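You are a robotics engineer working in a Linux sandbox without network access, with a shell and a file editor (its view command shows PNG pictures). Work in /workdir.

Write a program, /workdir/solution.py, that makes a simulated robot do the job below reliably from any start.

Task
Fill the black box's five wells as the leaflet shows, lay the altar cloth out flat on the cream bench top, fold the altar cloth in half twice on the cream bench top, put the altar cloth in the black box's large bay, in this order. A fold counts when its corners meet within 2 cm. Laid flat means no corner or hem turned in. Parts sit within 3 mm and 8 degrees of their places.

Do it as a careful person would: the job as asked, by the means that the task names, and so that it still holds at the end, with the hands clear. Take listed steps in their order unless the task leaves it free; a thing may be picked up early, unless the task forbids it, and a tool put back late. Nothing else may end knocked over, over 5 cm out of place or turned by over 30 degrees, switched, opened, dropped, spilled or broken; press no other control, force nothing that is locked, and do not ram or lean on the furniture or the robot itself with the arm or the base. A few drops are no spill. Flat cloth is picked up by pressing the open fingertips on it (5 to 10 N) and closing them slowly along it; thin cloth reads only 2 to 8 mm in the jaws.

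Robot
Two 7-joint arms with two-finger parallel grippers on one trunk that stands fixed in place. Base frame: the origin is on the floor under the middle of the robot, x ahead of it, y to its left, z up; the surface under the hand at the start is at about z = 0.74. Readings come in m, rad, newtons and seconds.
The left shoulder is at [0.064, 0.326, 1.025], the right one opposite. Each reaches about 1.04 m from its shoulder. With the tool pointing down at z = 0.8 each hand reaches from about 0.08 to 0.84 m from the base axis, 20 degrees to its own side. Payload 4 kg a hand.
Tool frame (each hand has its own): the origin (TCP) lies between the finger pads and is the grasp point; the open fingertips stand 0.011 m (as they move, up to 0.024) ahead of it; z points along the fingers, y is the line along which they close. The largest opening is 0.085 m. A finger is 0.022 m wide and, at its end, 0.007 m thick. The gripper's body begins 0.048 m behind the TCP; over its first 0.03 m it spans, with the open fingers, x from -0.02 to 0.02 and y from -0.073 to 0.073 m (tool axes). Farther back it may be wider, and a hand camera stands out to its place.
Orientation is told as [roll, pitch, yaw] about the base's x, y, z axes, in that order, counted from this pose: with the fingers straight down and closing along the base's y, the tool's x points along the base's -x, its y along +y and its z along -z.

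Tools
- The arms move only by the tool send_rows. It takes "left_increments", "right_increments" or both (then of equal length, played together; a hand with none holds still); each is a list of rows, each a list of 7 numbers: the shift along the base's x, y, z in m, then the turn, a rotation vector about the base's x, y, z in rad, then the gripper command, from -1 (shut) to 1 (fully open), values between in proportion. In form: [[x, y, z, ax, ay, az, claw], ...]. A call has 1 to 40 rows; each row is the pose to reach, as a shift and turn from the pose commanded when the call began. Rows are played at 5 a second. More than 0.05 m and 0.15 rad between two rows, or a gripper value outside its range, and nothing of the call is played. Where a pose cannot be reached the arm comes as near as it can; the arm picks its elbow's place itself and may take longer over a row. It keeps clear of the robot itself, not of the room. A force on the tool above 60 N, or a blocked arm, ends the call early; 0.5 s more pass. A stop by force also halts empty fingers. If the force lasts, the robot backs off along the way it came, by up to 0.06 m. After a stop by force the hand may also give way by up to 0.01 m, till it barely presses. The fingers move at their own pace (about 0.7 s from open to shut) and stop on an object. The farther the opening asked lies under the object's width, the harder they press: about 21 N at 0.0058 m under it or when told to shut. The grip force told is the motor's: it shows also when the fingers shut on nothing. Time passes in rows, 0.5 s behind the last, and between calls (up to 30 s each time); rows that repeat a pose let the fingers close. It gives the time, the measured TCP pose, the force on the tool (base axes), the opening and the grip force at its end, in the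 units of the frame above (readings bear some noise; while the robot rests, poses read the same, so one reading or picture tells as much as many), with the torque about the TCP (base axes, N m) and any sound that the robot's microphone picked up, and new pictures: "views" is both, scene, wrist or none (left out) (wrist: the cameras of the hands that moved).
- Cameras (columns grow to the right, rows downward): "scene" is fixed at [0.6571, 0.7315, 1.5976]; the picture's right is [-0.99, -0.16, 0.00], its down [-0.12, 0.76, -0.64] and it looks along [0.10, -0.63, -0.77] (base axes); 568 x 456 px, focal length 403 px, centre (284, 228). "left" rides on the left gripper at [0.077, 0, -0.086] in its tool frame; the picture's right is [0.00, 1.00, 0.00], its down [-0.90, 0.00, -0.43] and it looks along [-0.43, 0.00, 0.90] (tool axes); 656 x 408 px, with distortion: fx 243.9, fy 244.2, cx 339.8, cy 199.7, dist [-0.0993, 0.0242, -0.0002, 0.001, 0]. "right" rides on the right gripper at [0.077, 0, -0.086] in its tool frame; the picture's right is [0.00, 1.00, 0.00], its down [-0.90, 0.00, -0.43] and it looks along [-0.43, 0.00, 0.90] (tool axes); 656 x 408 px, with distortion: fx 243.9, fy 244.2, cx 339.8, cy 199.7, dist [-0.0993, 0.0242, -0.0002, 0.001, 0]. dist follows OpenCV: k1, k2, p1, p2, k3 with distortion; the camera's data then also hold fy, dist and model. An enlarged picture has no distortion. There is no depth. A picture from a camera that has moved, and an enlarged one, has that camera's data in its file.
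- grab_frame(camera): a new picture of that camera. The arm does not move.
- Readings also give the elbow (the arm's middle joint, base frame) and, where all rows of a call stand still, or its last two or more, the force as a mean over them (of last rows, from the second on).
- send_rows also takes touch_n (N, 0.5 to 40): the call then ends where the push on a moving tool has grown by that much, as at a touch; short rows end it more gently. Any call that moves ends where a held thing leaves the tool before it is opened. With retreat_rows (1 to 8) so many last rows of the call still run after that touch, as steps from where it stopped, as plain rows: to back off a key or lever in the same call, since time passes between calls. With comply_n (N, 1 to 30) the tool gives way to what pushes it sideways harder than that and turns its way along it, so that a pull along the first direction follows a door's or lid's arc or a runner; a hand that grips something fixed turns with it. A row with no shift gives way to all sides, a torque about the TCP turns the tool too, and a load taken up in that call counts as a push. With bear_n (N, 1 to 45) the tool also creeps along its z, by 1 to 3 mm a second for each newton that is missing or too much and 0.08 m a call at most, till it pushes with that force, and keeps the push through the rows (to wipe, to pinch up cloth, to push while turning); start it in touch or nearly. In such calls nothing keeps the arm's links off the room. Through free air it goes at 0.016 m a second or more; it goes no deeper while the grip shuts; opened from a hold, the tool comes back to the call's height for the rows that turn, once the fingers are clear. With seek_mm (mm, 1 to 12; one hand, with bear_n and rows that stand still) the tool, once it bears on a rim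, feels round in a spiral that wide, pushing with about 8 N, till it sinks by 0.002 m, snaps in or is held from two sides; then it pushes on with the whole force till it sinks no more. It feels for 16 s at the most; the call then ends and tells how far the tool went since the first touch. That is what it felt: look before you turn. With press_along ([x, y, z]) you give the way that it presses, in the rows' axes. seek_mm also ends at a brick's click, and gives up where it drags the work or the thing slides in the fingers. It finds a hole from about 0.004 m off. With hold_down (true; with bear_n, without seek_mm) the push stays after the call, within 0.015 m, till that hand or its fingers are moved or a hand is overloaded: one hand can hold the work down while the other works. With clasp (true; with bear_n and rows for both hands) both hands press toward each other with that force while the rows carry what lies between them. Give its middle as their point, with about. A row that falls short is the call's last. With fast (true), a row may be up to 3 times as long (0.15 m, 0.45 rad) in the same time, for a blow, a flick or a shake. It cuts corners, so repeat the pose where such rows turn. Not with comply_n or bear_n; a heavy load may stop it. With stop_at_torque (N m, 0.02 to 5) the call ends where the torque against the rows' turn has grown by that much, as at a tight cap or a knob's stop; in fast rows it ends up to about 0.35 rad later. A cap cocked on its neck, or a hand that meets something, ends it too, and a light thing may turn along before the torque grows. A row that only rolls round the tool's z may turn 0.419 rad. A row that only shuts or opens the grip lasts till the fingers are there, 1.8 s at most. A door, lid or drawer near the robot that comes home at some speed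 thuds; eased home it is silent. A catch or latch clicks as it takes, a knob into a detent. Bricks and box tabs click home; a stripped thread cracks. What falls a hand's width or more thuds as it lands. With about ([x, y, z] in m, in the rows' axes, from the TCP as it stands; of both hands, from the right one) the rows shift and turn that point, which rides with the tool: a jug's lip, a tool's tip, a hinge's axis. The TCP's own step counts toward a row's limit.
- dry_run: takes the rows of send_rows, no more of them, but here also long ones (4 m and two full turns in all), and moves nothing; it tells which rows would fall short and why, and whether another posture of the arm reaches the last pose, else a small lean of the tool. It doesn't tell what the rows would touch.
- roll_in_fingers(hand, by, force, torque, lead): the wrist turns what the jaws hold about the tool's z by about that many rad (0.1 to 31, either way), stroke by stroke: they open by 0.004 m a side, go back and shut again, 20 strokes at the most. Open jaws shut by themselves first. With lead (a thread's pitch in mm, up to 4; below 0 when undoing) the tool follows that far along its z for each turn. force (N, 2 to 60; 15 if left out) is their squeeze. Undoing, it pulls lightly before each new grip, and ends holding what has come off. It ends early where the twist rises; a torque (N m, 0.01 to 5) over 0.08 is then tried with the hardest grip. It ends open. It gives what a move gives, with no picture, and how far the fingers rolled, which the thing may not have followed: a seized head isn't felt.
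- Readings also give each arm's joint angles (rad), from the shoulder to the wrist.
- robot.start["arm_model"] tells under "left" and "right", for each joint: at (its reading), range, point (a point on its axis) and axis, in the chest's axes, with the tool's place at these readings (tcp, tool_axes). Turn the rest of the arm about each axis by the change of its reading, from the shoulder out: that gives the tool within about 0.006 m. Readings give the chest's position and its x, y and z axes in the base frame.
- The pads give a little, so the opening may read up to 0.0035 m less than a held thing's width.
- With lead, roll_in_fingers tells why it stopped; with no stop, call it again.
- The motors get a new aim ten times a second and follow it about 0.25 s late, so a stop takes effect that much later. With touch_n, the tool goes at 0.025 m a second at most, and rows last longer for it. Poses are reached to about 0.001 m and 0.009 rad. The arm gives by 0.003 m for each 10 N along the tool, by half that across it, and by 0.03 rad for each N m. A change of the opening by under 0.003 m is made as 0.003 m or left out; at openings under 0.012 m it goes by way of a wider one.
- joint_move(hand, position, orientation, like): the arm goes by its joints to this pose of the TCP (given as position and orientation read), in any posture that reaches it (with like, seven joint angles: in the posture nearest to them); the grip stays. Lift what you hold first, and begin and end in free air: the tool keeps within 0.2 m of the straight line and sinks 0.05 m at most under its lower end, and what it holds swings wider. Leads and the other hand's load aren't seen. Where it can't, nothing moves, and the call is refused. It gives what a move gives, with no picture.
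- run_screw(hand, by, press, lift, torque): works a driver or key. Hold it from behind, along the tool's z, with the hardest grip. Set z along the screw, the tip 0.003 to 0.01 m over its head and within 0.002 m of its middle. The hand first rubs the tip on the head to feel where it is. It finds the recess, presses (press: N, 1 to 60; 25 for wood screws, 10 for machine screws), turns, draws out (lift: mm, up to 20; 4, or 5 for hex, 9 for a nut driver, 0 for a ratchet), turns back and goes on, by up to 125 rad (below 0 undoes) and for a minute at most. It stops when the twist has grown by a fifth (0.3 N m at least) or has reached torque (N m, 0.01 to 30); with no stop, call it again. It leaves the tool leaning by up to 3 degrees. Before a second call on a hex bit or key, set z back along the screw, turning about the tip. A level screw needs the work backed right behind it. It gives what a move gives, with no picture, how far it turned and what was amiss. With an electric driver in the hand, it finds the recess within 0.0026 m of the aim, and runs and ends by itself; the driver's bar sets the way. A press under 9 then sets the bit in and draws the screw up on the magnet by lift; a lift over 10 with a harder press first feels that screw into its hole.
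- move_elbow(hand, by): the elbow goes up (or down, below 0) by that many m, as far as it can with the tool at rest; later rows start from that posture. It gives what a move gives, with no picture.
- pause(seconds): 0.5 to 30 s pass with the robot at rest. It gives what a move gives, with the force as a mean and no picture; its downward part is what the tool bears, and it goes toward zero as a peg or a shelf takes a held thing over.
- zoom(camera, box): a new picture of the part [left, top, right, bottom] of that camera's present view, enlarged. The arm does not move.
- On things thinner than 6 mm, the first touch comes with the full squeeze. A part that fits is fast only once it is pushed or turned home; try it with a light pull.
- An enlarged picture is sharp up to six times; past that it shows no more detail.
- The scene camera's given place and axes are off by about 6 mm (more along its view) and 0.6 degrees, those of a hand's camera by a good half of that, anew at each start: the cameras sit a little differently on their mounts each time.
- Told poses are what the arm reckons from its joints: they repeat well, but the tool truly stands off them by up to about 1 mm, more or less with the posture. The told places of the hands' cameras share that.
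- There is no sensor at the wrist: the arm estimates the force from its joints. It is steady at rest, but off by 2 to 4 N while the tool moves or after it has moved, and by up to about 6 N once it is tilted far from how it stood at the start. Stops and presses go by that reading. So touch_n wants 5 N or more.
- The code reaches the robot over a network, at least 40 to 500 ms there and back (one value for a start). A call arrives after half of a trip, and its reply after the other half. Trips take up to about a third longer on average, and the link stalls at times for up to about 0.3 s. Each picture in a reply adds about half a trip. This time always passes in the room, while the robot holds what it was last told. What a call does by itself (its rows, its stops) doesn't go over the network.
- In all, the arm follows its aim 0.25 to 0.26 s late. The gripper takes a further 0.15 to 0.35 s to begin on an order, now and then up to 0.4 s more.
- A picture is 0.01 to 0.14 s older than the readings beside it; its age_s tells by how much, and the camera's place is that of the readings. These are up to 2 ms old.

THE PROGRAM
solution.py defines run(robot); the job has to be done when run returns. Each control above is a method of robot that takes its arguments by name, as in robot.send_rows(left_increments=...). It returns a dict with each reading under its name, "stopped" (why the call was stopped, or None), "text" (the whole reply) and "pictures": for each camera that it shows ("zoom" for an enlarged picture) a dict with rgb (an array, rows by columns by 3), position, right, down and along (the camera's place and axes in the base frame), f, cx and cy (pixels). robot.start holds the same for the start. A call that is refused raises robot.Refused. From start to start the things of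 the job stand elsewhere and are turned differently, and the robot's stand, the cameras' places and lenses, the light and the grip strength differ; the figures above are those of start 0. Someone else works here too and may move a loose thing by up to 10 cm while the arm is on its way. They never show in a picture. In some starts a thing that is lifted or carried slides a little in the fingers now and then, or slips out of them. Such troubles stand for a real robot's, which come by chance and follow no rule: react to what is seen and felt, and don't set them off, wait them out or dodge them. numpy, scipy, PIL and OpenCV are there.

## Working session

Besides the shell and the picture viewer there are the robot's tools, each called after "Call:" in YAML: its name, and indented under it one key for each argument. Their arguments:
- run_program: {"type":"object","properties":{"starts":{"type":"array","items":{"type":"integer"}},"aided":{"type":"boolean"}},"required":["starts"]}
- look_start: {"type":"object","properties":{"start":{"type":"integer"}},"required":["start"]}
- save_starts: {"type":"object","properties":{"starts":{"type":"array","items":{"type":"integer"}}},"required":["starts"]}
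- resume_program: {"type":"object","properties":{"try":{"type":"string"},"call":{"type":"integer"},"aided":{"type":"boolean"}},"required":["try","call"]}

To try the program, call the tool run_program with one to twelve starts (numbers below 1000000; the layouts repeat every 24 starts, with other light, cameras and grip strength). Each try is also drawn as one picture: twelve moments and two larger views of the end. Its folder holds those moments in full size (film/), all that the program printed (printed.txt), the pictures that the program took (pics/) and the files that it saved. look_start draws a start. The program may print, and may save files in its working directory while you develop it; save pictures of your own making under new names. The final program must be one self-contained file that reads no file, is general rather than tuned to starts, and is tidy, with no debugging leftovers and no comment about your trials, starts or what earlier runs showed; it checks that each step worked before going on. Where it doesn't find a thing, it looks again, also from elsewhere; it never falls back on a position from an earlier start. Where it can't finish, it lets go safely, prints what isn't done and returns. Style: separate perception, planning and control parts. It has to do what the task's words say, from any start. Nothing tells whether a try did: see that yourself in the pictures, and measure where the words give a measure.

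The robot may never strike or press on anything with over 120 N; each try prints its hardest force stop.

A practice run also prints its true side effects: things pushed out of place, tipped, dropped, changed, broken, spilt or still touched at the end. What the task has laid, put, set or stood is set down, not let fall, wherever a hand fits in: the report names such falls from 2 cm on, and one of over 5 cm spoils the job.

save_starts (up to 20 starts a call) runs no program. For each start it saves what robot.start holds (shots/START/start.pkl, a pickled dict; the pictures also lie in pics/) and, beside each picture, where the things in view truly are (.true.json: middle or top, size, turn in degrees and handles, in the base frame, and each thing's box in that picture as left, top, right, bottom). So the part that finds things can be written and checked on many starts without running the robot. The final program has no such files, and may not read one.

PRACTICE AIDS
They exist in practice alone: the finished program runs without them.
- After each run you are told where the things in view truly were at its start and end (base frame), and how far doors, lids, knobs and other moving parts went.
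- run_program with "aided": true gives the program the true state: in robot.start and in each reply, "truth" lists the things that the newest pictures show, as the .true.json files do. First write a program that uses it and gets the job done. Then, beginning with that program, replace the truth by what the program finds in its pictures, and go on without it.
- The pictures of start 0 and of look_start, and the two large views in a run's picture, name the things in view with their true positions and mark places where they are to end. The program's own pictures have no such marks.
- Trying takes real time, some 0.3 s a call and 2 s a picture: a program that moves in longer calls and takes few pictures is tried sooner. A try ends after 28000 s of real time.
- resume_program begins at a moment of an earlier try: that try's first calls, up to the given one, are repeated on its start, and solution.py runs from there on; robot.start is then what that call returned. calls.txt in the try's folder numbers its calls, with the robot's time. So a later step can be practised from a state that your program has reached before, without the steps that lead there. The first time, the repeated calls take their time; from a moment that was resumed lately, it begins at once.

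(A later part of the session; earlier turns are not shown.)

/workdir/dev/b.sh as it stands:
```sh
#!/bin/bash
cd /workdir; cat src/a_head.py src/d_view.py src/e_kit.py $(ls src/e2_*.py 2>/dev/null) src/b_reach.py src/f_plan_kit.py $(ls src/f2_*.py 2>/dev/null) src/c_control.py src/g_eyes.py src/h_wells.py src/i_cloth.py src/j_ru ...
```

```bash
cd /workdir; dev/b.sh cap; cat dev/cap.py; cat src/i_cloth.py
```

```text
CAP[0]=480; DEBUG=False; STOP=9


# ======================================================================================
# Control: the cloth
# ======================================================================================

PINCH_OPEN, HELD_OPENING = 0.042, 0.0008
DOWNWARD = [0, 0, -1]
PATIENCE = 750  # seconds after which laying the cloth flat is given up
CLOTH_STEPS = ("lay the cloth flat", "fold it once", "fold it again", "put it in the bay")


def steps_of(route):
    return {hand: [Step(*poses[hand]) for poses in route] for hand in route[0]}


class Cloth:
    """Lays the cloth flat, folds it twice and puts it in the bay."""

    def __init__(self, arms, eyes, wells):
        self.arms, self.eyes, self.wells = arms, eyes, wells
        self.bench, self.place, self.outline = wells.bench, None, None
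        self.berth, self.slack, self.lifted, self.done = ARMS_BERTH, 0.0, False, 0

    def plan(self, step, *args):
        """What a planning step of Layout gives with the usual leans, or else with any."""
        plans = (step(Layout(self.bench, self.wells.box, self.wells.hand, usual, self.berth, self.slack), *args)
                 for usual in (True, False))
        return next(filter(None, plans), None)

    # ---- looking

    def bring(self, poses, height, opening=FULL_OPEN, then=None):
        """Bring these open hands to their poses by way of this height, and any other hand out of their way,
        in postures from which the paths `then` can follow. If two hands do not get there, later plans give them more room."""
        arms = self.arms

        def paths(goals):
            return {hand: [Step(at_height(arms.place(hand), max(arms.place(hand)[2], height))),
                           Step(*goals.get(hand, rest_pose(hand)), opening)] for hand in HANDS}

        def arrive():
            return arms.move(paths(poses)) and (not then or arms.could(then))

        rows = arms.poses(paths(poses))
        direct = all(hands_apart({"left": left[:2], "right": right[:2]}) for left, right in zip(*rows.values()))
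        if direct and arrive():
            return True
        log("by way of rest", direct)  # DEV
        if not arms.move(paths({})) or direct or then:
            for hand in HANDS:
                arms.rest(hand)
        if arrive():
            return True
        self.berth += 0.015 * (len(poses) > 1)
        log("BERTH", self.berth)  # DEV
        return False

    def look_down(self, target, distance, z):
        """The outline as a hand sees it from above, if possible the hand whose camera is calibrated."""
        hands = sorted(HANDS, key=lambda hand: hand != self.wells.hand)
        for leans, hand in itertools.product(((PLUMB_LEAN, 0.6), (0.75, 0.9, 1.05)), hands):
            pose = viewpoint(hand, target, distance, (self.bench.yaw, bearing(target - SHOULDER[hand])), leans, 0.25)
            if pose:
                self.bring({hand: pose}, OVER_PARTS)
                outline = find_cloth(self.eyes.look(hand, rebalance=True), z)
                if outline and self.bench.local(outline.middle)[0] < 0.38:
                    return find_cloth(self.eyes.close_up(hand, outline.points, 0.025), z)
                break
        return None

    def survey(self, distance=0.48, z=BENCH_Z + 0.002):
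        """The cloth's outline, seen whole from above."""
        others = [self.bench.point(0.18, left, BENCH_Z) for left in (0.32, 0.0, 0.55, -0.3)]
        for target in others if self.place is None else [self.place, *others]:
            for _ in range(3):
                outline = self.look_down(at_height(target, BENCH_Z), distance, z)
                if not outline:
                    break
                self.outline, self.place = outline, outline.middle
                show(self.arms, "survey")  # DEV
                if span(target, self.place) < (0.1 if outline.sure.mean() > 0.93 else 0.03):
                    return outline
                target = self.place
        raise Failed("the cloth was not found")

    def survey_patch(self, model):
        self.place = model.mean(0)
        return self.survey(0.14 + sides_of(model).mean(), model[0, 2])

    # ---- handling

    def hover(self, pinches):
        return self.bring({hand: pinch.pose(OVER_CLOTH) for hand, pinch in pinches.items()}, OVER_CLOTH)

    def holds(self, hands):
        return all(self.arms.asked[hand] < 0.01 and HELD_OPENING < self.arms.opening(hand) < 0.02 for hand in hands)

    def press(self, poses, opening):
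        """Set the open fingertips on the cloth."""
        arms = self.arms
        if not arms.move({hand: [Step(at_height(at, 0.812), axes, opening), Step(at_height(at, 0.776))]
                          for hand, (at, axes) in poses.items()}):
            return False
        arms.move({hand: [Step(at_height(at, 0.755 - 1.6 * opening ** 2))] for hand, (at, _) in poses.items()}, touch_n=6)
        return True

    def ease(self, hands, rise):
        self.arms.move({hand: [Step(self.arms.place(hand) + rise * UP, rows=2), Step()] for hand in hands})
        log("eased", [self.arms.opening(h) for h in hands])  # DEV
        return self.holds(hands)

    def pinch(self, pinches, force=9, rise=0.01):
        """Gather a ridge of cloth in each of these hands. True if all of them hold one."""
        if not self.press({hand: pinch.pose() for hand, pinch in pinches.items()}, PINCH_OPEN):
            return False
        self.arms.move({hand: [Step(rows=4), Step(opening=0.0, rows=4), Step()] for hand in pinches},
                       bear_n=force, press_along=DOWNWARD)
        return self.ease(pinches, rise)

    def follow(self, route, speed=0.03):
        """Play a route of poses. True if the cloth is still held at its end."""
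        return self.arms.move(steps_of(route), speed=speed) and self.holds(route[0])

    def release(self, hands, opening=0.032):
        arms = self.arms
        arms.move({hand: [Step(opening=opening), Step(rows=2), Step(arms.place(hand) - 0.07 * arms.axes(hand)[:, 2])]
                   for hand in hands})
        show(arms, "released")  # DEV

    def lay(self, hold, goal, route, sweep):
        """Lift the held cloth, lay it down along the route and let go. True if it was held to the end."""
        count, self.lifted = len(sweep.waypoints) - 1, True
        if not self.follow(route[:-count], 0.04):
            return False
        show(self.arms, "hang"); DEBUG and [self.eyes.look(h) for h in route[0]]  # DEV
        if not self.follow(route[-count:]):
            return False
        show(self.arms, "laid"); DEBUG and [self.eyes.look(h) for h in route[0]]  # DEV
        self.place = footprint(goal, sweep).mean(0)
        self.release(hold.pinches)
        return True

    def set_down(self):
        """Bring whatever the hands still hold down to the bench, and open them."""
        arms = self.arms
        holding = [hand for hand in HANDS if self.holds([hand])]
        empty = [hand for hand in HANDS if arms.asked[hand] < 0.06 and hand not in holding and arms.place(hand)[2] < 0.83]
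        if empty:
            self.release(empty, PINCH_OPEN)
        if holding and min(arms.place(hand)[2] for hand in holding) > 0.8:
            for hand in set(HANDS) - set(holding):
                arms.go(hand, Step(*rest_pose(hand), FULL_OPEN))
            middle = np.mean([arms.place(hand) for hand in holding], 0)
            self.place = self.plan(Layout.landing, middle)[0]
            for z, options in ((middle[2] - 0.3 * (middle[2] - 0.8), {}), (0.8, {}), (0.775, {"touch_n": 8})):
                shift = at_height(self.place, z) - np.mean([arms.place(hand) for hand in holding], 0)
                arms.move({hand: [Step(arms.place(hand) + shift)] for hand in holding}, speed=0.03, **options)
        if holding:
            self.release(holding, PINCH_OPEN)

    # ---- laying flat

    def spread(self, stretch, corners, pinches):
        """Take two corners, draw the cloth taut between them, let it hang and lay it out."""
        arms = self.arms
        log("spread", stretch.span, {h: (p.point[:2].round(3).tolist(), round(p.facing, 2), round(p.lean, 2)) for h, p in pinches.items()})  # DEV
        if not (self.hover(pinches) and self.pinch(pinches)):
            return
        widths = min(span(*(pinch.point for pinch in pinches.values())), stretch.span - 0.045), stretch.span
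        holds = (stretch.hold(pinches, corners, width) for width in widths)
        slack, taut = (hold.poses(hold.line, 0.86, 0.0, 0.6, 0) for hold in holds)
        if not (slack and taut and self.follow([slack])):
            return
        arms.move({hand: [Step(*pose)] for hand, pose in taut.items()}, touch_n=7)
        width = stretch.span - sum(span(arms.place(hand), pose[0]) for hand, pose in taut.items())
        log("stretched", width, [arms.force(h) for h in HANDS], [arms.opening(h) for h in HANDS]); show(arms)  # DEV
        hold = stretch.hold(pinches, corners, width)
        plan = self.holds(HANDS) and self.plan(Layout.lay, hold, stretch.sweep)
        if plan:
            self.lay(hold, *plan, stretch.sweep)

    def hang_out(self, pair, corners):
        """Let the cloth hang so that its folds fall out: from the planned pair of corners, or else from one of these.
        From one it comes to lie long, from its two ends as a triangle, and from two neighbouring corners open."""
        single = not pair and self.plan(Layout.by_corner, corners)
        if pair:
            self.spread(*pair)
        elif not single:
            raise Failed("the cloth lies out of reach")
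        elif self.hover(single[0].pinches) and self.pinch(single[0].pinches):
            self.lay(*single, HANG)
        self.set_down()

    def wipe(self, wipes, opening=WIPE_OPEN):
        """Slide the cloth over the bench under the fingertips."""
        arms, starts = self.arms, {hand: poses[0] for hand, poses in wipes.items()}
        log("wipe", {h: (p[0][0][:2].round(3).tolist(), p[-1][0][:2].round(3).tolist()) for h, p in wipes.items()})  # DEV
        above = {hand: (at_height(at, OVER_CLOTH), axes) for hand, (at, axes) in starts.items()}
        strokes = {hand: [Step(*pose) for pose in poses] + [Step(at_height(poses[-1][0], OVER_CLOTH))] for hand, poses in wipes.items()}
        if self.bring(above, OVER_CLOTH, opening, strokes) and self.press(starts, opening):
            arms.move({hand: [Step(rows=3), *(Step(at_height(at, arms.place(hand)[2]), axes) for at, axes in poses[1:]), Step()]
                       for hand, poses in wipes.items()}, speed=0.02, spin=0.12, bear_n=7, press_along=DOWNWARD)
            show(arms, "wiped")  # DEV
            self.place = self.place + np.mean([poses[-1][0] - poses[0][0] for poses in wipes.values()], 0) / 2

    def lay_flat(self):
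        """Returns the cloth's corners once it lies flat where it can be folded."""
        widest, stalls = 0.0, 0
        for attempt in range(24):
            outline = self.survey()
            log("flat?", lies_flat(outline), "%.2f" % (outline.area / CLOTH_SIDE ** 2), "dep %.3f" % outline.departures(outline.quad()).max(), " ".join("(%.0f %.0f m%.1f)" % (*1000 * c.point[:2], c.merit) for c in outline.corners()))  # DEV
            quad = outline.quad()
            if lies_flat(outline) and self.bench.local(quad)[:, 0].min() > 0.004 and self.plan(Layout.slide_flat, quad, TIGHT):
                return quad
            if self.arms.reading["time_s"] > PATIENCE:
                break
            share = outline.share
            widest, stalls = max(widest, share), 0 if share > widest + 0.02 else stalls + 1
            wipes = (stalls < (3 if share > 0.75 else 2) and (share > MOSTLY_OPEN or not self.lifted)
                     and self.plan(Layout.square_up if share > 0.52 else Layout.draw_out, outline))
            if wipes:
                self.wipe(wipes)
            else:
                pair = self.plan(Layout.by_edge, outline, attempt) or self.plan(Layout.by_diagonal, outline)
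                self.hang_out(pair, handholds(outline, attempt))
                widest = 0.0
        raise Failed("the cloth would not lie flat")

    # ---- folding and stowing

    def locate(self, model):
        """The corners of the cloth, which may overhang. If it has lost the model's shape, it is drawn straight; or None."""
        for tries_left in (2, 1, 0):
            outline = self.survey_patch(model)
            quad = fit_patch(outline, model, self.bench)
            wipes = quad is None and tries_left and self.plan(Layout.straighten, outline)
            if not wipes:
                return quad
            self.wipe(wipes)

    def take_flap(self, carry):
        """Shut the jaws on the faces of the overhanging flap. True if they hold it."""
        arms, (before, low, under, raised, shut) = self.arms, carry.grip
        above = {hand: (at_height(at, OVER_CLOTH), axes) for hand, (at, axes) in before.items()}
        if not self.bring(above, OVER_CLOTH, EDGE_OPEN):
            return False
        if arms.move({hand: [Step(*before[hand]), Step(*low[hand]), Step(*under[hand], rows=2), Step(*raised[hand], rows=3), Step()]
                      for hand in above}):
            DEBUG and [self.eyes.look(hand) for hand in above]  # DEV
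            arms.move({hand: [Step(*shut[hand], 0.0, rows=6), Step(rows=2)] for hand in above})
        log("flap", [(hand, arms.opening(hand), arms.force(hand)) for hand in above]); show(arms)  # DEV
        if self.holds(above):
            return True
        arms.move({hand: [Step(opening=EDGE_OPEN, rows=3), Step(*before[hand]), Step(*above[hand])] for hand in above})
        return False

    def carry_flap(self, quad, slide_step, carry_step, aim):
        """Slide the cloth until a flap overhangs, and carry it by that as the planning step says and `aim` amends.
        Returns the patch where it should then lie, or None."""
        for attempt in range(6):
            carry = self.plan(carry_step, quad, TIGHT)
            slide = (not carry or attempt < 2 and lies_askew(quad)) and self.plan(slide_step, quad, TIGHT)
            log("carry", carry_step.__name__, carry and not slide and list(carry.grip[0]) or None, self.bench.local(quad))  # DEV
            if slide:
                self.wipe(slide.strokes, slide.opening)
                quad = slide.patch
            elif carry:
                self.align_camera(carry, quad)
                if self.take_flap(carry):
                    return self.finish(carry, quad, aim)
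            else:
                return None
            quad = self.locate(quad)
            if quad is None:
                return None
        return None

    def align_camera(self, carry, quad):
        """A hand with an uncalibrated camera looks from where it is to hold the flap up, and is set right by the survey."""
        hand = self.watcher(carry)
        if hand != self.wells.hand and self.bring(carry.lift[-1], OVER_CLOTH):
            view = self.eyes.look(hand, rebalance=True)
            known, seen = (fit_far_end(outline, quad, self.bench) for outline in (self.outline, find_cloth(view)))
            if known is not None and seen is not None:
                far = np.argsort(self.bench.local(quad)[:, 0])[2:]
                self.eyes.mount[hand][:3] += (known - seen)[far].mean(0) @ view.axes
                log("aligned", (known - seen)[far, :2], "known", (known - quad)[far, :2])  # DEV

    def watcher(self, carry):
        return max(carry.grip[0], key=lambda hand: hand == self.wells.hand)

    def aim_at_lower_layer(self, carry, _):
        """The carry amended to where the lower layer has come to lie, as far as the arms reach."""
        seen = fit_far_end(find_cloth(self.eyes.look(self.watcher(carry))), carry.patch, self.bench)
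        log("lower layer", seen is not None and (seen - carry.patch)[:, :2], "plan", carry.patch[:, :2])  # DEV
        amended = (carry.onto(carry.patch + share * (seen - carry.patch)) for share in (1.0, 0.6, 0.3) if seen is not None)
        return next((new for new in amended if self.arms.could(steps_of(new.lay + new.leave))), carry)

    def aim_at_box(self, carry, quad):
        """The carry amended to where the box stands now."""
        new = self.wells.note_box(self.eyes.look(self.wells.hand)) and self.plan(Layout.stow, quad, 0.0)
        log("box seen", self.wells.box, bool(new))  # DEV
        return replace(new, lay=new.lift[-1:] + new.lay) if new else carry

    def finish(self, carry, quad, aim):
        """Lift the held flap, lay it down and let go. Returns the patch where the cloth should then lie, or None."""
        arms, held = self.arms, self.follow(carry.lift, 0.028)
        show(arms, "lifted %s" % held); log([arms.force(h) for h in carry.grip[0]]); DEBUG and [self.eyes.look(hand) for hand in carry.grip[0]]  # DEV
        if held:
            carry = aim(carry, quad)
        held = held and self.follow(carry.lay, 0.02)
        show(arms, "laid %s" % held); log([arms.force(h) for h in carry.grip[0]]); DEBUG and [self.eyes.look(hand) for hand in carry.grip[0]]  # DEV
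        if held:
            self.place, (first, last), away = carry.patch.mean(0), carry.leave, 0.09 * UP - 0.04 * heading(self.bench.yaw)
            arms.move({hand: [Step(), Step(opening=0.014), Step(rows=3), Step(*first[hand], carry.opening, rows=8), Step(),
                              Step(*last[hand], rows=3), Step(last[hand][0] + away)] for hand in first})
        self.set_down()
        for hand in carry.grip[0]:
            arms.rest(hand)
        show(arms, "left")  # DEV
        return carry.patch if held else None

    def find_edge_again(self):
        """Measure the bench's edge with the calibrated camera."""
        hand = self.wells.hand
        for left in (0.0, -0.15, -0.3):
            pose = viewpoint(hand, self.bench.point(0.05, left, BENCH_Z), 0.3, (self.bench.yaw,))
            if pose and self.bring({hand: pose}, OVER_PARTS):
                bench = find_bench([self.eyes.look(hand)])
                log("edge", self.bench, bench)  # DEV
                if bench and span(bench.origin, self.bench.origin) < 0.03:
                    self.bench = bench
                    return

    def fold(self, quad, slide_step, fold_step, open_corners):
        """Returns the folded cloth's corners if it lies neatly and the upper layer does not reach beyond the lower.
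        Otherwise the fold is taken up again by a corner of the upper layer, and None is returned."""
        patch = self.carry_flap(quad, slide_step, fold_step, self.aim_at_lower_layer)
        if patch is None:
            return None
        outline = self.survey_patch(patch)
        quad = in_order_of(patch, outline.quad())
        log("beyond", beyond(patch, quad[open_corners]))  # DEV
        if FORCE and FORCE[0] == self.done: FORCE.pop(); patch = patch + 0.05  # DEV
        if lies_neatly(outline, quad, patch, open_corners, 0.014) and beyond(patch, quad[open_corners]).max() < 0.024:
            return quad
        self.hang_out(None, [corner_of(quad, k) for k in open_corners] + handholds(outline, 0))
        return None

    def first_fold(self, flat):
        return self.fold(flat, Layout.slide_flat, Layout.first_fold, [2, 3])

    def second_fold(self, half):
        return self.fold(half, Layout.slide_half, Layout.second_fold, [0])

    def stow(self, quarter):
        """Returns the quarter's corners if it lies neatly in the bay, or None."""
        self.wells.find_box_again()
        patch = self.carry_flap(quarter, Layout.slide_quarter, Layout.stow, self.aim_at_box)
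        if patch is None:
            return None
        outline = self.survey_patch(patch)
        quad = in_order_of(patch, outline.quad())
        inside = np.abs(self.wells.box.local(quad)).max() < BAY_HALF + 0.003
        return quad if inside and lies_neatly(outline, quad, patch, [0], 0.026) else None

    def fold_and_stow(self):
        """Go through the steps, and begin anew whenever one has not come out well."""
        self.arms.rest(self.wells.hand)
        self.find_edge_again()
        for self.slack in SLACKS:
            if self.plan(lambda layout: len(list(layout.squares())) > 1):
                break
        log("slack", self.slack)  # DEV
        for _ in range(4):
            self.done = 0
            quad = self.lay_flat()
            for step in (self.first_fold, self.second_fold, self.stow):
                self.done += 1
                DEBUG and STOP == self.done - 1 and 1 / 0  # DEV
                quad = step(quad)
                if quad is None:
                    break
            else:
                self.done += 1
                return self.wells.check(self.eyes.look(self.wells.hand))
            log("AGAIN after", self.done)  # DEV
        raise Failed("the cloth would not stay neatly folded")
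```

```bash
cd /workdir; sed -n 365,560p src/f2_plan_cloth.py; cat src/z_dev.py; cat src/j_run.py
```

```text
                    return wipes
        return {hand: self.wipe(hand, *first)}

    def draw_out(self, outline):
        """The wipe that draws a plain, outlying corner of the heap along the bench, to the side where there is room."""
        left = self.bench.local(outline.middle)[1]
        side = np.sign(self.bench.local(self.box.origin)[1] + 0.45 - left)
        outlying = [(corner.merit + 5 * out, corner) for corner in outline.corners()
                    for out in [side * (self.bench.local(corner.point)[1] - left)] if out > 0.03 and corner.merit > 0.6]
        for (_, corner), length in itertools.product(sorted(outlying, key=lambda option: -option[0]), (0.3, 0.25, 0.2)):
            goal = self.bench.point(0.16, left + side * length, BENCH_Z)
            wipes = self.wipes([(corner, Corner(goal, bearing(outline.middle - goal), 1.0))])
            if wipes:
                return wipes
        return None

    def squares(self, near=0.0):
        """The places where the flat cloth can be folded, the nearest to this place along the edge first."""
        for left in sorted(np.arange(-0.6, 0.61, 0.015), key=lambda left: abs(left - near)):
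            square = footprint(Frame(self.bench.point(SPREAD.border + SPREAD.lead, left, BENCH_Z), self.bench.yaw), SPREAD)
            if self.is_free(square, gap=0.03) and self.foldable(left, ROOMY):
                yield square

    def square_up(self, outline):
        """The wipes that bring two corners onto a square that can be folded: those that lie far off, or else
        the two opposite ones that most need drawing apart."""
        corners = outline.four_corners()
        points = np.array([corner.point for corner in corners or ()])
        for square in self.squares(self.bench.local(points.mean(0))[1]) if corners else ():
            square = in_order_of(points, square)
            outward = (square - square.mean(0)) / span(square[0], square.mean(0))
            ways = np.linalg.norm(square - points, axis=1)
            gains = ((square - points) * outward).sum(1) + 0.3 * ways
            order = np.argsort(-ways if np.sort(ways)[-2] > 0.1 else -gains - 100 * (gains + np.roll(gains, 2)))
            return self.wipes([(corners[k], Corner(square[k] + WIPE_BEYOND * outward[k], bearing(-outward[k]), 1.0)) for k in order])
        return None

    # ---- folding

    def straighten(self, outline):
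        """The wipe that draws a kink out of the stack by its far corner, or None."""
        tip = max(outline.points[list(outline.farthest)], key=lambda point: self.bench.local(point)[0])
        inward = bearing(outline.middle - tip)
        return self.wipes([(Corner(tip, inward, 1.0), Corner(tip - 0.06 * heading(inward), inward, 1.0))])

    def slide(self, quad, middle, swing, margin):
        """The poses {hand: poses} that slide the stack under the fingertips to this place and turn it so far; or None."""
        start, left = quad.mean(0), self.bench.local(middle)[1]
        pivots = [(start + middle) / 2] * int(abs(swing) < 0.3)
        pivots += [self.bench.point(span(quad[0], start), left + shift, BENCH_Z) for shift in (0, 0.04, -0.04, 0.08, -0.08)]
        shares = np.r_[0, np.linspace(0.15, 1, 1 + int(abs(swing) / 0.4)), 1] * (swing + SLIDE_LAG_TURN * np.tanh(10 * swing))
        for leans, pivot in itertools.product(((0.0,), (0.0, 0.15, -0.15, 0.3, -0.3, 0.45)), pivots):
            points = [start, *[pivot] * (len(shares) - 2), middle + SLIDE_LAG * unit(at_height(middle - pivot, 0) + 1e-9)]
            if not all(self.is_free(moved(quad, *station), -0.06, 0.02) for station in list(zip(points, shares))[1:]):
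                continue
            for hand, aside in itertools.product(sorted(HANDS, key=lambda hand: span(pivot, SHOULDER[hand])), (0, 0.5, -0.5)):
                facing = bearing(pivot - SHOULDER[hand]) - 0.25 * OUTWARD[hand] - swing / 2 + aside
                poses = [next((pose for pose in (pressing(point, facing + share, lean) for lean in leans)
                               if reaches(hand, *pose, margin)), None) for point, share in zip(points, shares)]
                if all(poses):
                    return {hand: poses}
        return None

    def placing(self, quad, flap, ends, left):
        """The middle and the turn with which the cloth's flap overhangs at this place along the edge."""
        tip, back = (quad[corners].mean(0) for corners in ends)
        return self.bench.point(span(tip, back) / 2 - flap.length - EDGE_GAP, left, BENCH_Z), wrap(self.bench.yaw - bearing(back - tip))

    def slide_out(self, quad, flap, then, margin):
        """The slide that makes the flap overhang where the step `then` can follow, or None."""
        here = self.bench.local(quad.mean(0))[1]
        options = itertools.product(range(len(flap.ends)), np.r_[here, np.arange(-0.6, 0.61, 0.02)])
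        for end, left in sorted(options, key=lambda option: abs(option[1] - here) + 2 * option[0]):
            middle, swing = self.placing(quad, flap, flap.ends[end], left)
            patch = moved(quad, middle, swing)
            if self.is_free(patch, -0.06, 0.025) and then(self, patch, margin + 0.008):
                strokes = self.slide(quad, middle, swing, margin)
                if strokes:
                    return Slide(strokes, EDGE_OPEN, patch)
        return None

    def foldable(self, left, margin):
        """The flat cloth's square with a hem overhanging at this place along the edge, in a list if it can be folded there."""
        near, half = -HEM.length - EDGE_GAP, LAID_SIDE / 2
        square = np.array([self.bench.point(near + ahead, left + side, BENCH_Z + 0.002)
                           for ahead, side in ((0, half), (0, -half), (LAID_SIDE, -half), (LAID_SIDE, half))])
        return [square] if self.is_free(square, -0.06, 0.025) and self.first_fold(square, margin + 0.008) else []

    def slide_flat(self, quad, margin):
        """The slide that makes a hem overhang, or None. One layer would buckle if pushed, so it is drawn by two corners;
        these are brought squarely before the other two, which takes out any shear."""
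        def seat(cloth, k, beyond):
            inward = bearing(cloth.mean(0) - cloth[k])
            return Corner(cloth[k] + 0.035 * (k < 2) * heading(self.bench.yaw) - beyond * heading(inward), inward, 1.0)

        near, far = self.nearest_end(quad, HEM)
        quad = quad[near + far[::-1]]
        if abs(wrap(bearing(quad[1] - quad[0]) + PI / 2 - self.bench.yaw)) > 0.2:
            return None
        leading = [3, 2] if self.room(quad[:2].mean(0), 0.0) > HEM.length + HEM.play else [0, 1]
        left = self.bench.local(np.delete(quad, leading, 0).mean(0))[1]
        for shift in sorted(np.arange(-0.048, 0.05, 0.006), key=abs):
            for square in self.foldable(left + shift, margin):
                strokes = self.wipes([(seat(quad, k, 0.0), seat(square, k, 0.002)) for k in leading])
                if strokes and len(strokes) == 2:
                    return Slide(strokes, WIPE_OPEN, square)
        return None

    def slide_half(self, quad, margin):
        return self.slide_out(quad, SHORT_END, Layout.second_fold, margin)

    def slide_quarter(self, quad, margin):
        return self.slide_out(quad, OPEN_CORNER, Layout.stow, margin)

    def nearest_end(self, quad, flap):
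        return min(flap.ends, key=lambda ends: self.bench.local(quad[ends[0]].mean(0))[0])

    def lip(self, flap, tip, back, splay=0.0):
        """If the cloth from `back` to `tip` overhangs as the flap should: a frame where the fingertips meet on it."""
        way = bearing(back - tip)
        if abs(wrap(way - self.bench.yaw)) > 0.12 or abs(self.room(tip, 0.0) - flap.length) > flap.play:
            return None
        return Frame(at_height(tip + self.room(tip, splay) * heading(way), BENCH_Z + 0.002), way)

    def room(self, point, splay):
        """How far a fingertip can go on from this point toward the bench's edge."""
        return -self.bench.local(point)[0] - EDGE_GAP - 0.011 * abs(np.sin(splay))

    def edge_grip(self, hand, lip, side, splay, margin):
        """The poses that bring the lower finger in under the drooping flap, raise it and shut the jaws; or None."""
        grip = []
        for ahead, rise, opening in ((-0.033, 0.02, EDGE_OPEN), (-0.033, -EDGE_DIP, EDGE_OPEN),
                                     (0, -EDGE_DIP, EDGE_OPEN), (0, 0, EDGE_OPEN), (0, 0.003, 0.0)):
            grip.append(by_tips(lip.point(ahead, 0, lip.origin[2] + rise), lip.yaw, EDGE_TILT, side, splay, opening))
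            if spare_reach(hand, *grip[-1]) <= margin:
                return None
        return grip

    def double(self, hand, flap, tip, back, lay, draw, margin, splay=0.0, pull=0.0):
        """One hand's poses that take the overhanging tip, pull it outward by `pull`, draw the cloth nearer by `draw`,
        lay the tip on the point `back` and draw away; or None."""
        lip, side, slack = self.lip(flap, tip, back, splay), -OUTWARD[hand], self.slack * (flap is HEM)
        if not lip:
            return None
        crease, arm = span(lip.origin, back) - CLOTH_SIDE / 2 - draw, CLOTH_SIDE / 2 - span(tip, lip.origin)
        arc = [(STUB - draw, 0.02, 0.35, 0.35)] + [(crease + ahead * arm, rise * arm, *tilts) for ahead, rise, *tilts in lay.arc]
        arc += [(crease + CLOTH_SIDE / 2 - SHORT + ahead, rise, least - 0.7 * slack, most) for ahead, rise, least, most in lay.ending]
        stations = [(lip.point(ahead, -side * pull, back[2] + rise), lip.yaw, least, most + slack) for ahead, rise, least, most in arc]
        grip = self.edge_grip(hand, lip, side, splay, margin)
        route = grip and tips_route(hand, stations, side, splay, margin, STUB)
        return route and grip + route

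    def first_fold(self, quad, margin):
        """The carry that lays the overhanging hem on the opposite one, or None. The crease joins the patch's first two corners."""
        hem, back = (quad[corners] for corners in self.nearest_end(quad, HEM))
        splays = self.leans((0.0, 0.1, 0.2, 0.3), (0.38, 0.45, 0.52, -0.15, -0.3))
        for draw in DRAWS[-1:] if self.slack else DRAWS:
            routes = {}
            for hand in HANDS:
                seats = [side.mean(0) + (OUTWARD[hand] * HEM_SEAT + aside) * unit(side[0] - side[1])
                         for side, aside in ((hem, 0.0), (back, ONE_LAYER.aside))]
                options = (self.double(hand, HEM, *seats, ONE_LAYER, draw, margin, OUTWARD[hand] * splay, HEM_PULL) for splay in splays)
                routes[hand] = next(filter(None, options), None)
                if not routes[hand]:
                    break
            if all(routes.values()) and span(*(at - WRIST_TO_TCP * axes[:, 2] for (at, axes), *_ in routes.values())) > 0.14:
                patch = np.vstack([(hem + back) / 2, back[::-1]]) - draw * unit(back.mean(0) - hem.mean(0))
                return Carry.along(routes, 3, ONE_LAYER.opening, patch + (HALF_Z - patch[0, 2]) * UP)
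        return None

    def second_fold(self, quad, margin):
        """The carry that lays the half's overhanging end on its other one, or None. All layers end at the patch's first corner."""
        near, far = self.nearest_end(quad, SHORT_END)
        tip, back = (quad[k] + (END_SEAT - aside) * unit(quad[creased] - quad[k])
                     for (k, creased), aside in ((near, 0.0), (far, TWO_LAYERS.aside)))
        creased = (quad[[1, 3]] + quad[[0, 2]]) / 2
        patch = np.array([quad[3], quad[0], *creased] if 3 in far else [quad[2], *creased[::-1], quad[1]])
        for draw, hand in itertools.product(DRAWS, sorted(HANDS, key=lambda hand: span(tip, SHOULDER[hand]))):
            route = self.double(hand, SHORT_END, tip, back, TWO_LAYERS, draw, margin)
            if route:
                return Carry.along({hand: route}, 3, TWO_LAYERS.opening, patch + (QUARTER_Z - patch[0, 2]) * UP - draw * unit(back - tip))
        return None

    def stow(self, quad, margin):
        """The carry that takes the quarter by its first corner and trails it across the bay toward the wells; or None."""
        hand, lip = self.box_hand, self.lip(OPEN_CORNER, quad[0], quad[2])
        if not lip:
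            return None
        side = max((1, -1), key=lambda side: np.cos(self.box.yaw + side * 0.75 * PI - self.bench.yaw))
        bay = Frame(self.box.origin, self.box.yaw + side * 0.75 * PI)
        stations = [(lip.point(0.05, 0, 0.847), lip.yaw, 0.75, 0.9), (lip.point(0.11, 0, 0.98), lip.yaw, 0.45, 0.8)]
        stations += [(bay.point(ahead, 0, z), bay.yaw, tilt, tilt + slack) for ahead, z, tilt, slack in (
            (0.07, 0.98, 0.45, 0.45), (0.1, 0.93, 0.45, 0.45), (0.084, 0.908, 0.45, 0.4), (0.036, 0.86, 0.45, 0.3),
            (-0.012, 0.806, 0.4, 0.2), (-0.053, 0.764, 0.3, 0.1))]
        grip, route = self.edge_grip(hand, lip, side, 0.0, margin), tips_route(hand, stations, side, 0.0, margin, most_twist=2.95)
        if not (grip and route):
import time as _time, pickle as _pickle
_T0=_time.time(); _ARMS=[None]; CAP=[1e9]; LOUD=[False]
def log(*a):
    t=_ARMS[0].reading['time_s'] if _ARMS[0] else 0
    if t>CAP[0]: CAP[0]=1e9; raise SystemExit
    line=' '.join(map(str,['[%5.1f]'%t,*[np.round(x,4).tolist() if isinstance(x,(np.ndarray,float)) else x for x in a]])).replace('np.float64','').replace('array','')
    open('log.txt','a').write(line+'\n')
    if LOUD[0]: print(line,flush=True)
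def tr(A,name='altar cloth'):
    return {t['name']:t for t in A.reading.get('truth',[])}.get(name)
def show(A,tag=''):
    t=tr(A)
    if not t: log(tag,'no cloth truth'); return
    c=np.array(t['own_corners']); g=[(i,j,np.linalg.norm(c[i]-c[j])) for i in range(4) for j in range(i+1,4)]
    log(tag,'open',t['lies_open'],'top',t['top_z'],' '.join('(%.0f %.0f %.0f)'%tuple(1000*(p-[0,0,0.74])) for p in c),' '.join('%.0f'%(1000*d) for i,j,d in g)); return c
def tell(A,part,pose=None,facing=0):
    t=tr(A,part.name)
    if not t: return ''
    if pose is None: return 'TRUE %s tilt %s yaw %s z %s'%(t['centre'],t.get('tilt'),t['yaw'],t['foot_top_z'])
    return 'TRUE d %s dz %.4f tilt %s'%(Frame(pose.foot,facing).local(np.array(t['centre'])).round(4).tolist(),t['foot_top_z'][0]-pose.foot[2],t.get('tilt'))
def boot(robot):
    r=robot.pause(seconds=0.5); g=lambda h:1.0 if r[h+'_opening']>0.08 else -1.0 if r[h+'_opening']<0.01 else r[h+'_opening']/0.0425-1
    robot.start=robot.send_rows(left_increments=[[0,0,0,0,0,0,g('left')]],right_increments=[[0,0,0,0,0,0,g('right')]],views='wrist')
    A=Arms(robot); _ARMS[0]=A; E=Eyes(robot,A); t=tr(A,'cream bench top'); yaw=wrap(np.radians(t['yaw']),PI)
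    top=np.array(t.get('top',t.get('centre'))); return A,E,Frame(heading(yaw)*(top@heading(yaw)-0.36),yaw)
DEBUG=False; STOP=0
def boot2(robot,lead=None):
    A,E,bench=boot(robot); W=Wells(A,E,bench); W.seated=set(PARTS); W.prepare()
    return A,E,W,Cloth(A,E,W)
MOUNTS={(0.777,-0.287):[0.0004, -0.0026, -0.0021, -0.0004, -0.0055, -0.0064],(0.701,-0.386):[-0.002, -0.005, -0.0021, -0.0074, 0.0006, 0.0051],(0.75,-0.252):[0.0022, 0.0006, 0.0022, 0.0016, -0.0012, -0.0021],(0.387,-0.71):[0.0012, 0.0003, 0.0062, 0.0046, -0.0007, 0.0026],(0.712,-0.288):[0.0014, -0.001, 0.0042, -0.0014, 0.0027, 0.0001],(0.767,-0.223):[0.0012, -0.007, -0.0011, 0.0017, -0.0012, -0.0046],(0.77,-0.38):[0.0026, -0.0038, -0.0004, 0.002, -0.0033, -0.0024],(0.735,-0.328):[0.0013, -0.0021, 0.0021, -0.0013, 0.0015, -0.0004],(0.76,-0.366):[-0.0001, -0.0035, -0.0022, -0.0052, 0.0018, 0.0039],(0.75,-0.336):[-0.001, 0.0022, 0.001, 0.0015, 0.0031, 0.002]}
def boot3(robot):
    A,E,bench=boot(robot); W=Wells(A,E,bench); W.seated=set(PARTS)
    T={t['name']:t for t in robot.grab_frame(camera='scene')['truth']}; bx=T['altar kit box']; by=np.radians(bx['yaw'])
    W.box=Frame(at_height(np.array(bx['centre'])-0.026*heading(by),0.745),by)
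    E.mount['right']=np.array(MOUNTS[min(MOUNTS,key=lambda k:span(k,bx['centre']))])
    C=Cloth(A,E,W); C.place=np.array(T['altar cloth']['centre']); return A,E,W,C
FORCE=[]


# ======================================================================================
# The job
# ======================================================================================

def look_for_bench(arms, eyes):
    """The bench's frame, from the first pictures or else from looks ahead."""
    bench = find_bench([eyes.view(hand, eyes.lens[hand]) for hand in HANDS])
    for hand in HANDS:
        arms.rest(hand)
    for lean, facing in ((PLUMB_LEAN, 0.0), (0.8, 0.5), (0.8, -0.5)):
        if not bench:
            arms.move({hand: [Step(rest_pose(hand)[0], tool(facing, lean))] for hand in HANDS})
            bench = find_bench([eyes.look(hand, rebalance=True) for hand in HANDS])
    if not bench:
        raise Failed("the bench was not found")
    return bench


def withdraw(arms):
    """Set down what the hands still hold, open them and bring them clear."""
    for hand in HANDS:
        if arms.asked[hand] < 0.01 and arms.opening(hand) > HELD_OPENING:
            arms.go(hand, Step(at_height(arms.place(hand), TOUCH_Z)), touch_n=7)
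            arms.go(hand, Step(opening=min(FULL_OPEN, arms.opening(hand) + 0.02), rows=3))
        arms.travel(hand, *rest_pose(hand), OVER_PARTS, FULL_OPEN)


def run(robot):
    arms = Arms(robot)
    _ARMS[0] = arms  # DEV
    eyes, wells, cloth = Eyes(robot, arms), None, None
    try:
        wells = Wells(arms, eyes, look_for_bench(arms, eyes))
        wells.fill()
        cloth = Cloth(arms, eyes, wells)
        cloth.fold_and_stow()
    except (Failed, robot.Refused) as trouble:
        print("Stopped:", trouble)
    if cloth:
        cloth.set_down()
    withdraw(arms)
    undone = [f"seat the {part.name}" for part in PARTS if not wells or part not in wells.seated]
    undone += CLOTH_STEPS[cloth.done if cloth else 0:]
    print("Not done: " + "; ".join(undone) if undone else "The job is done.")
    show(arms, "end"); log("cpu", _time.process_time(), "real", _time.time() - _T0)  # DEV
```

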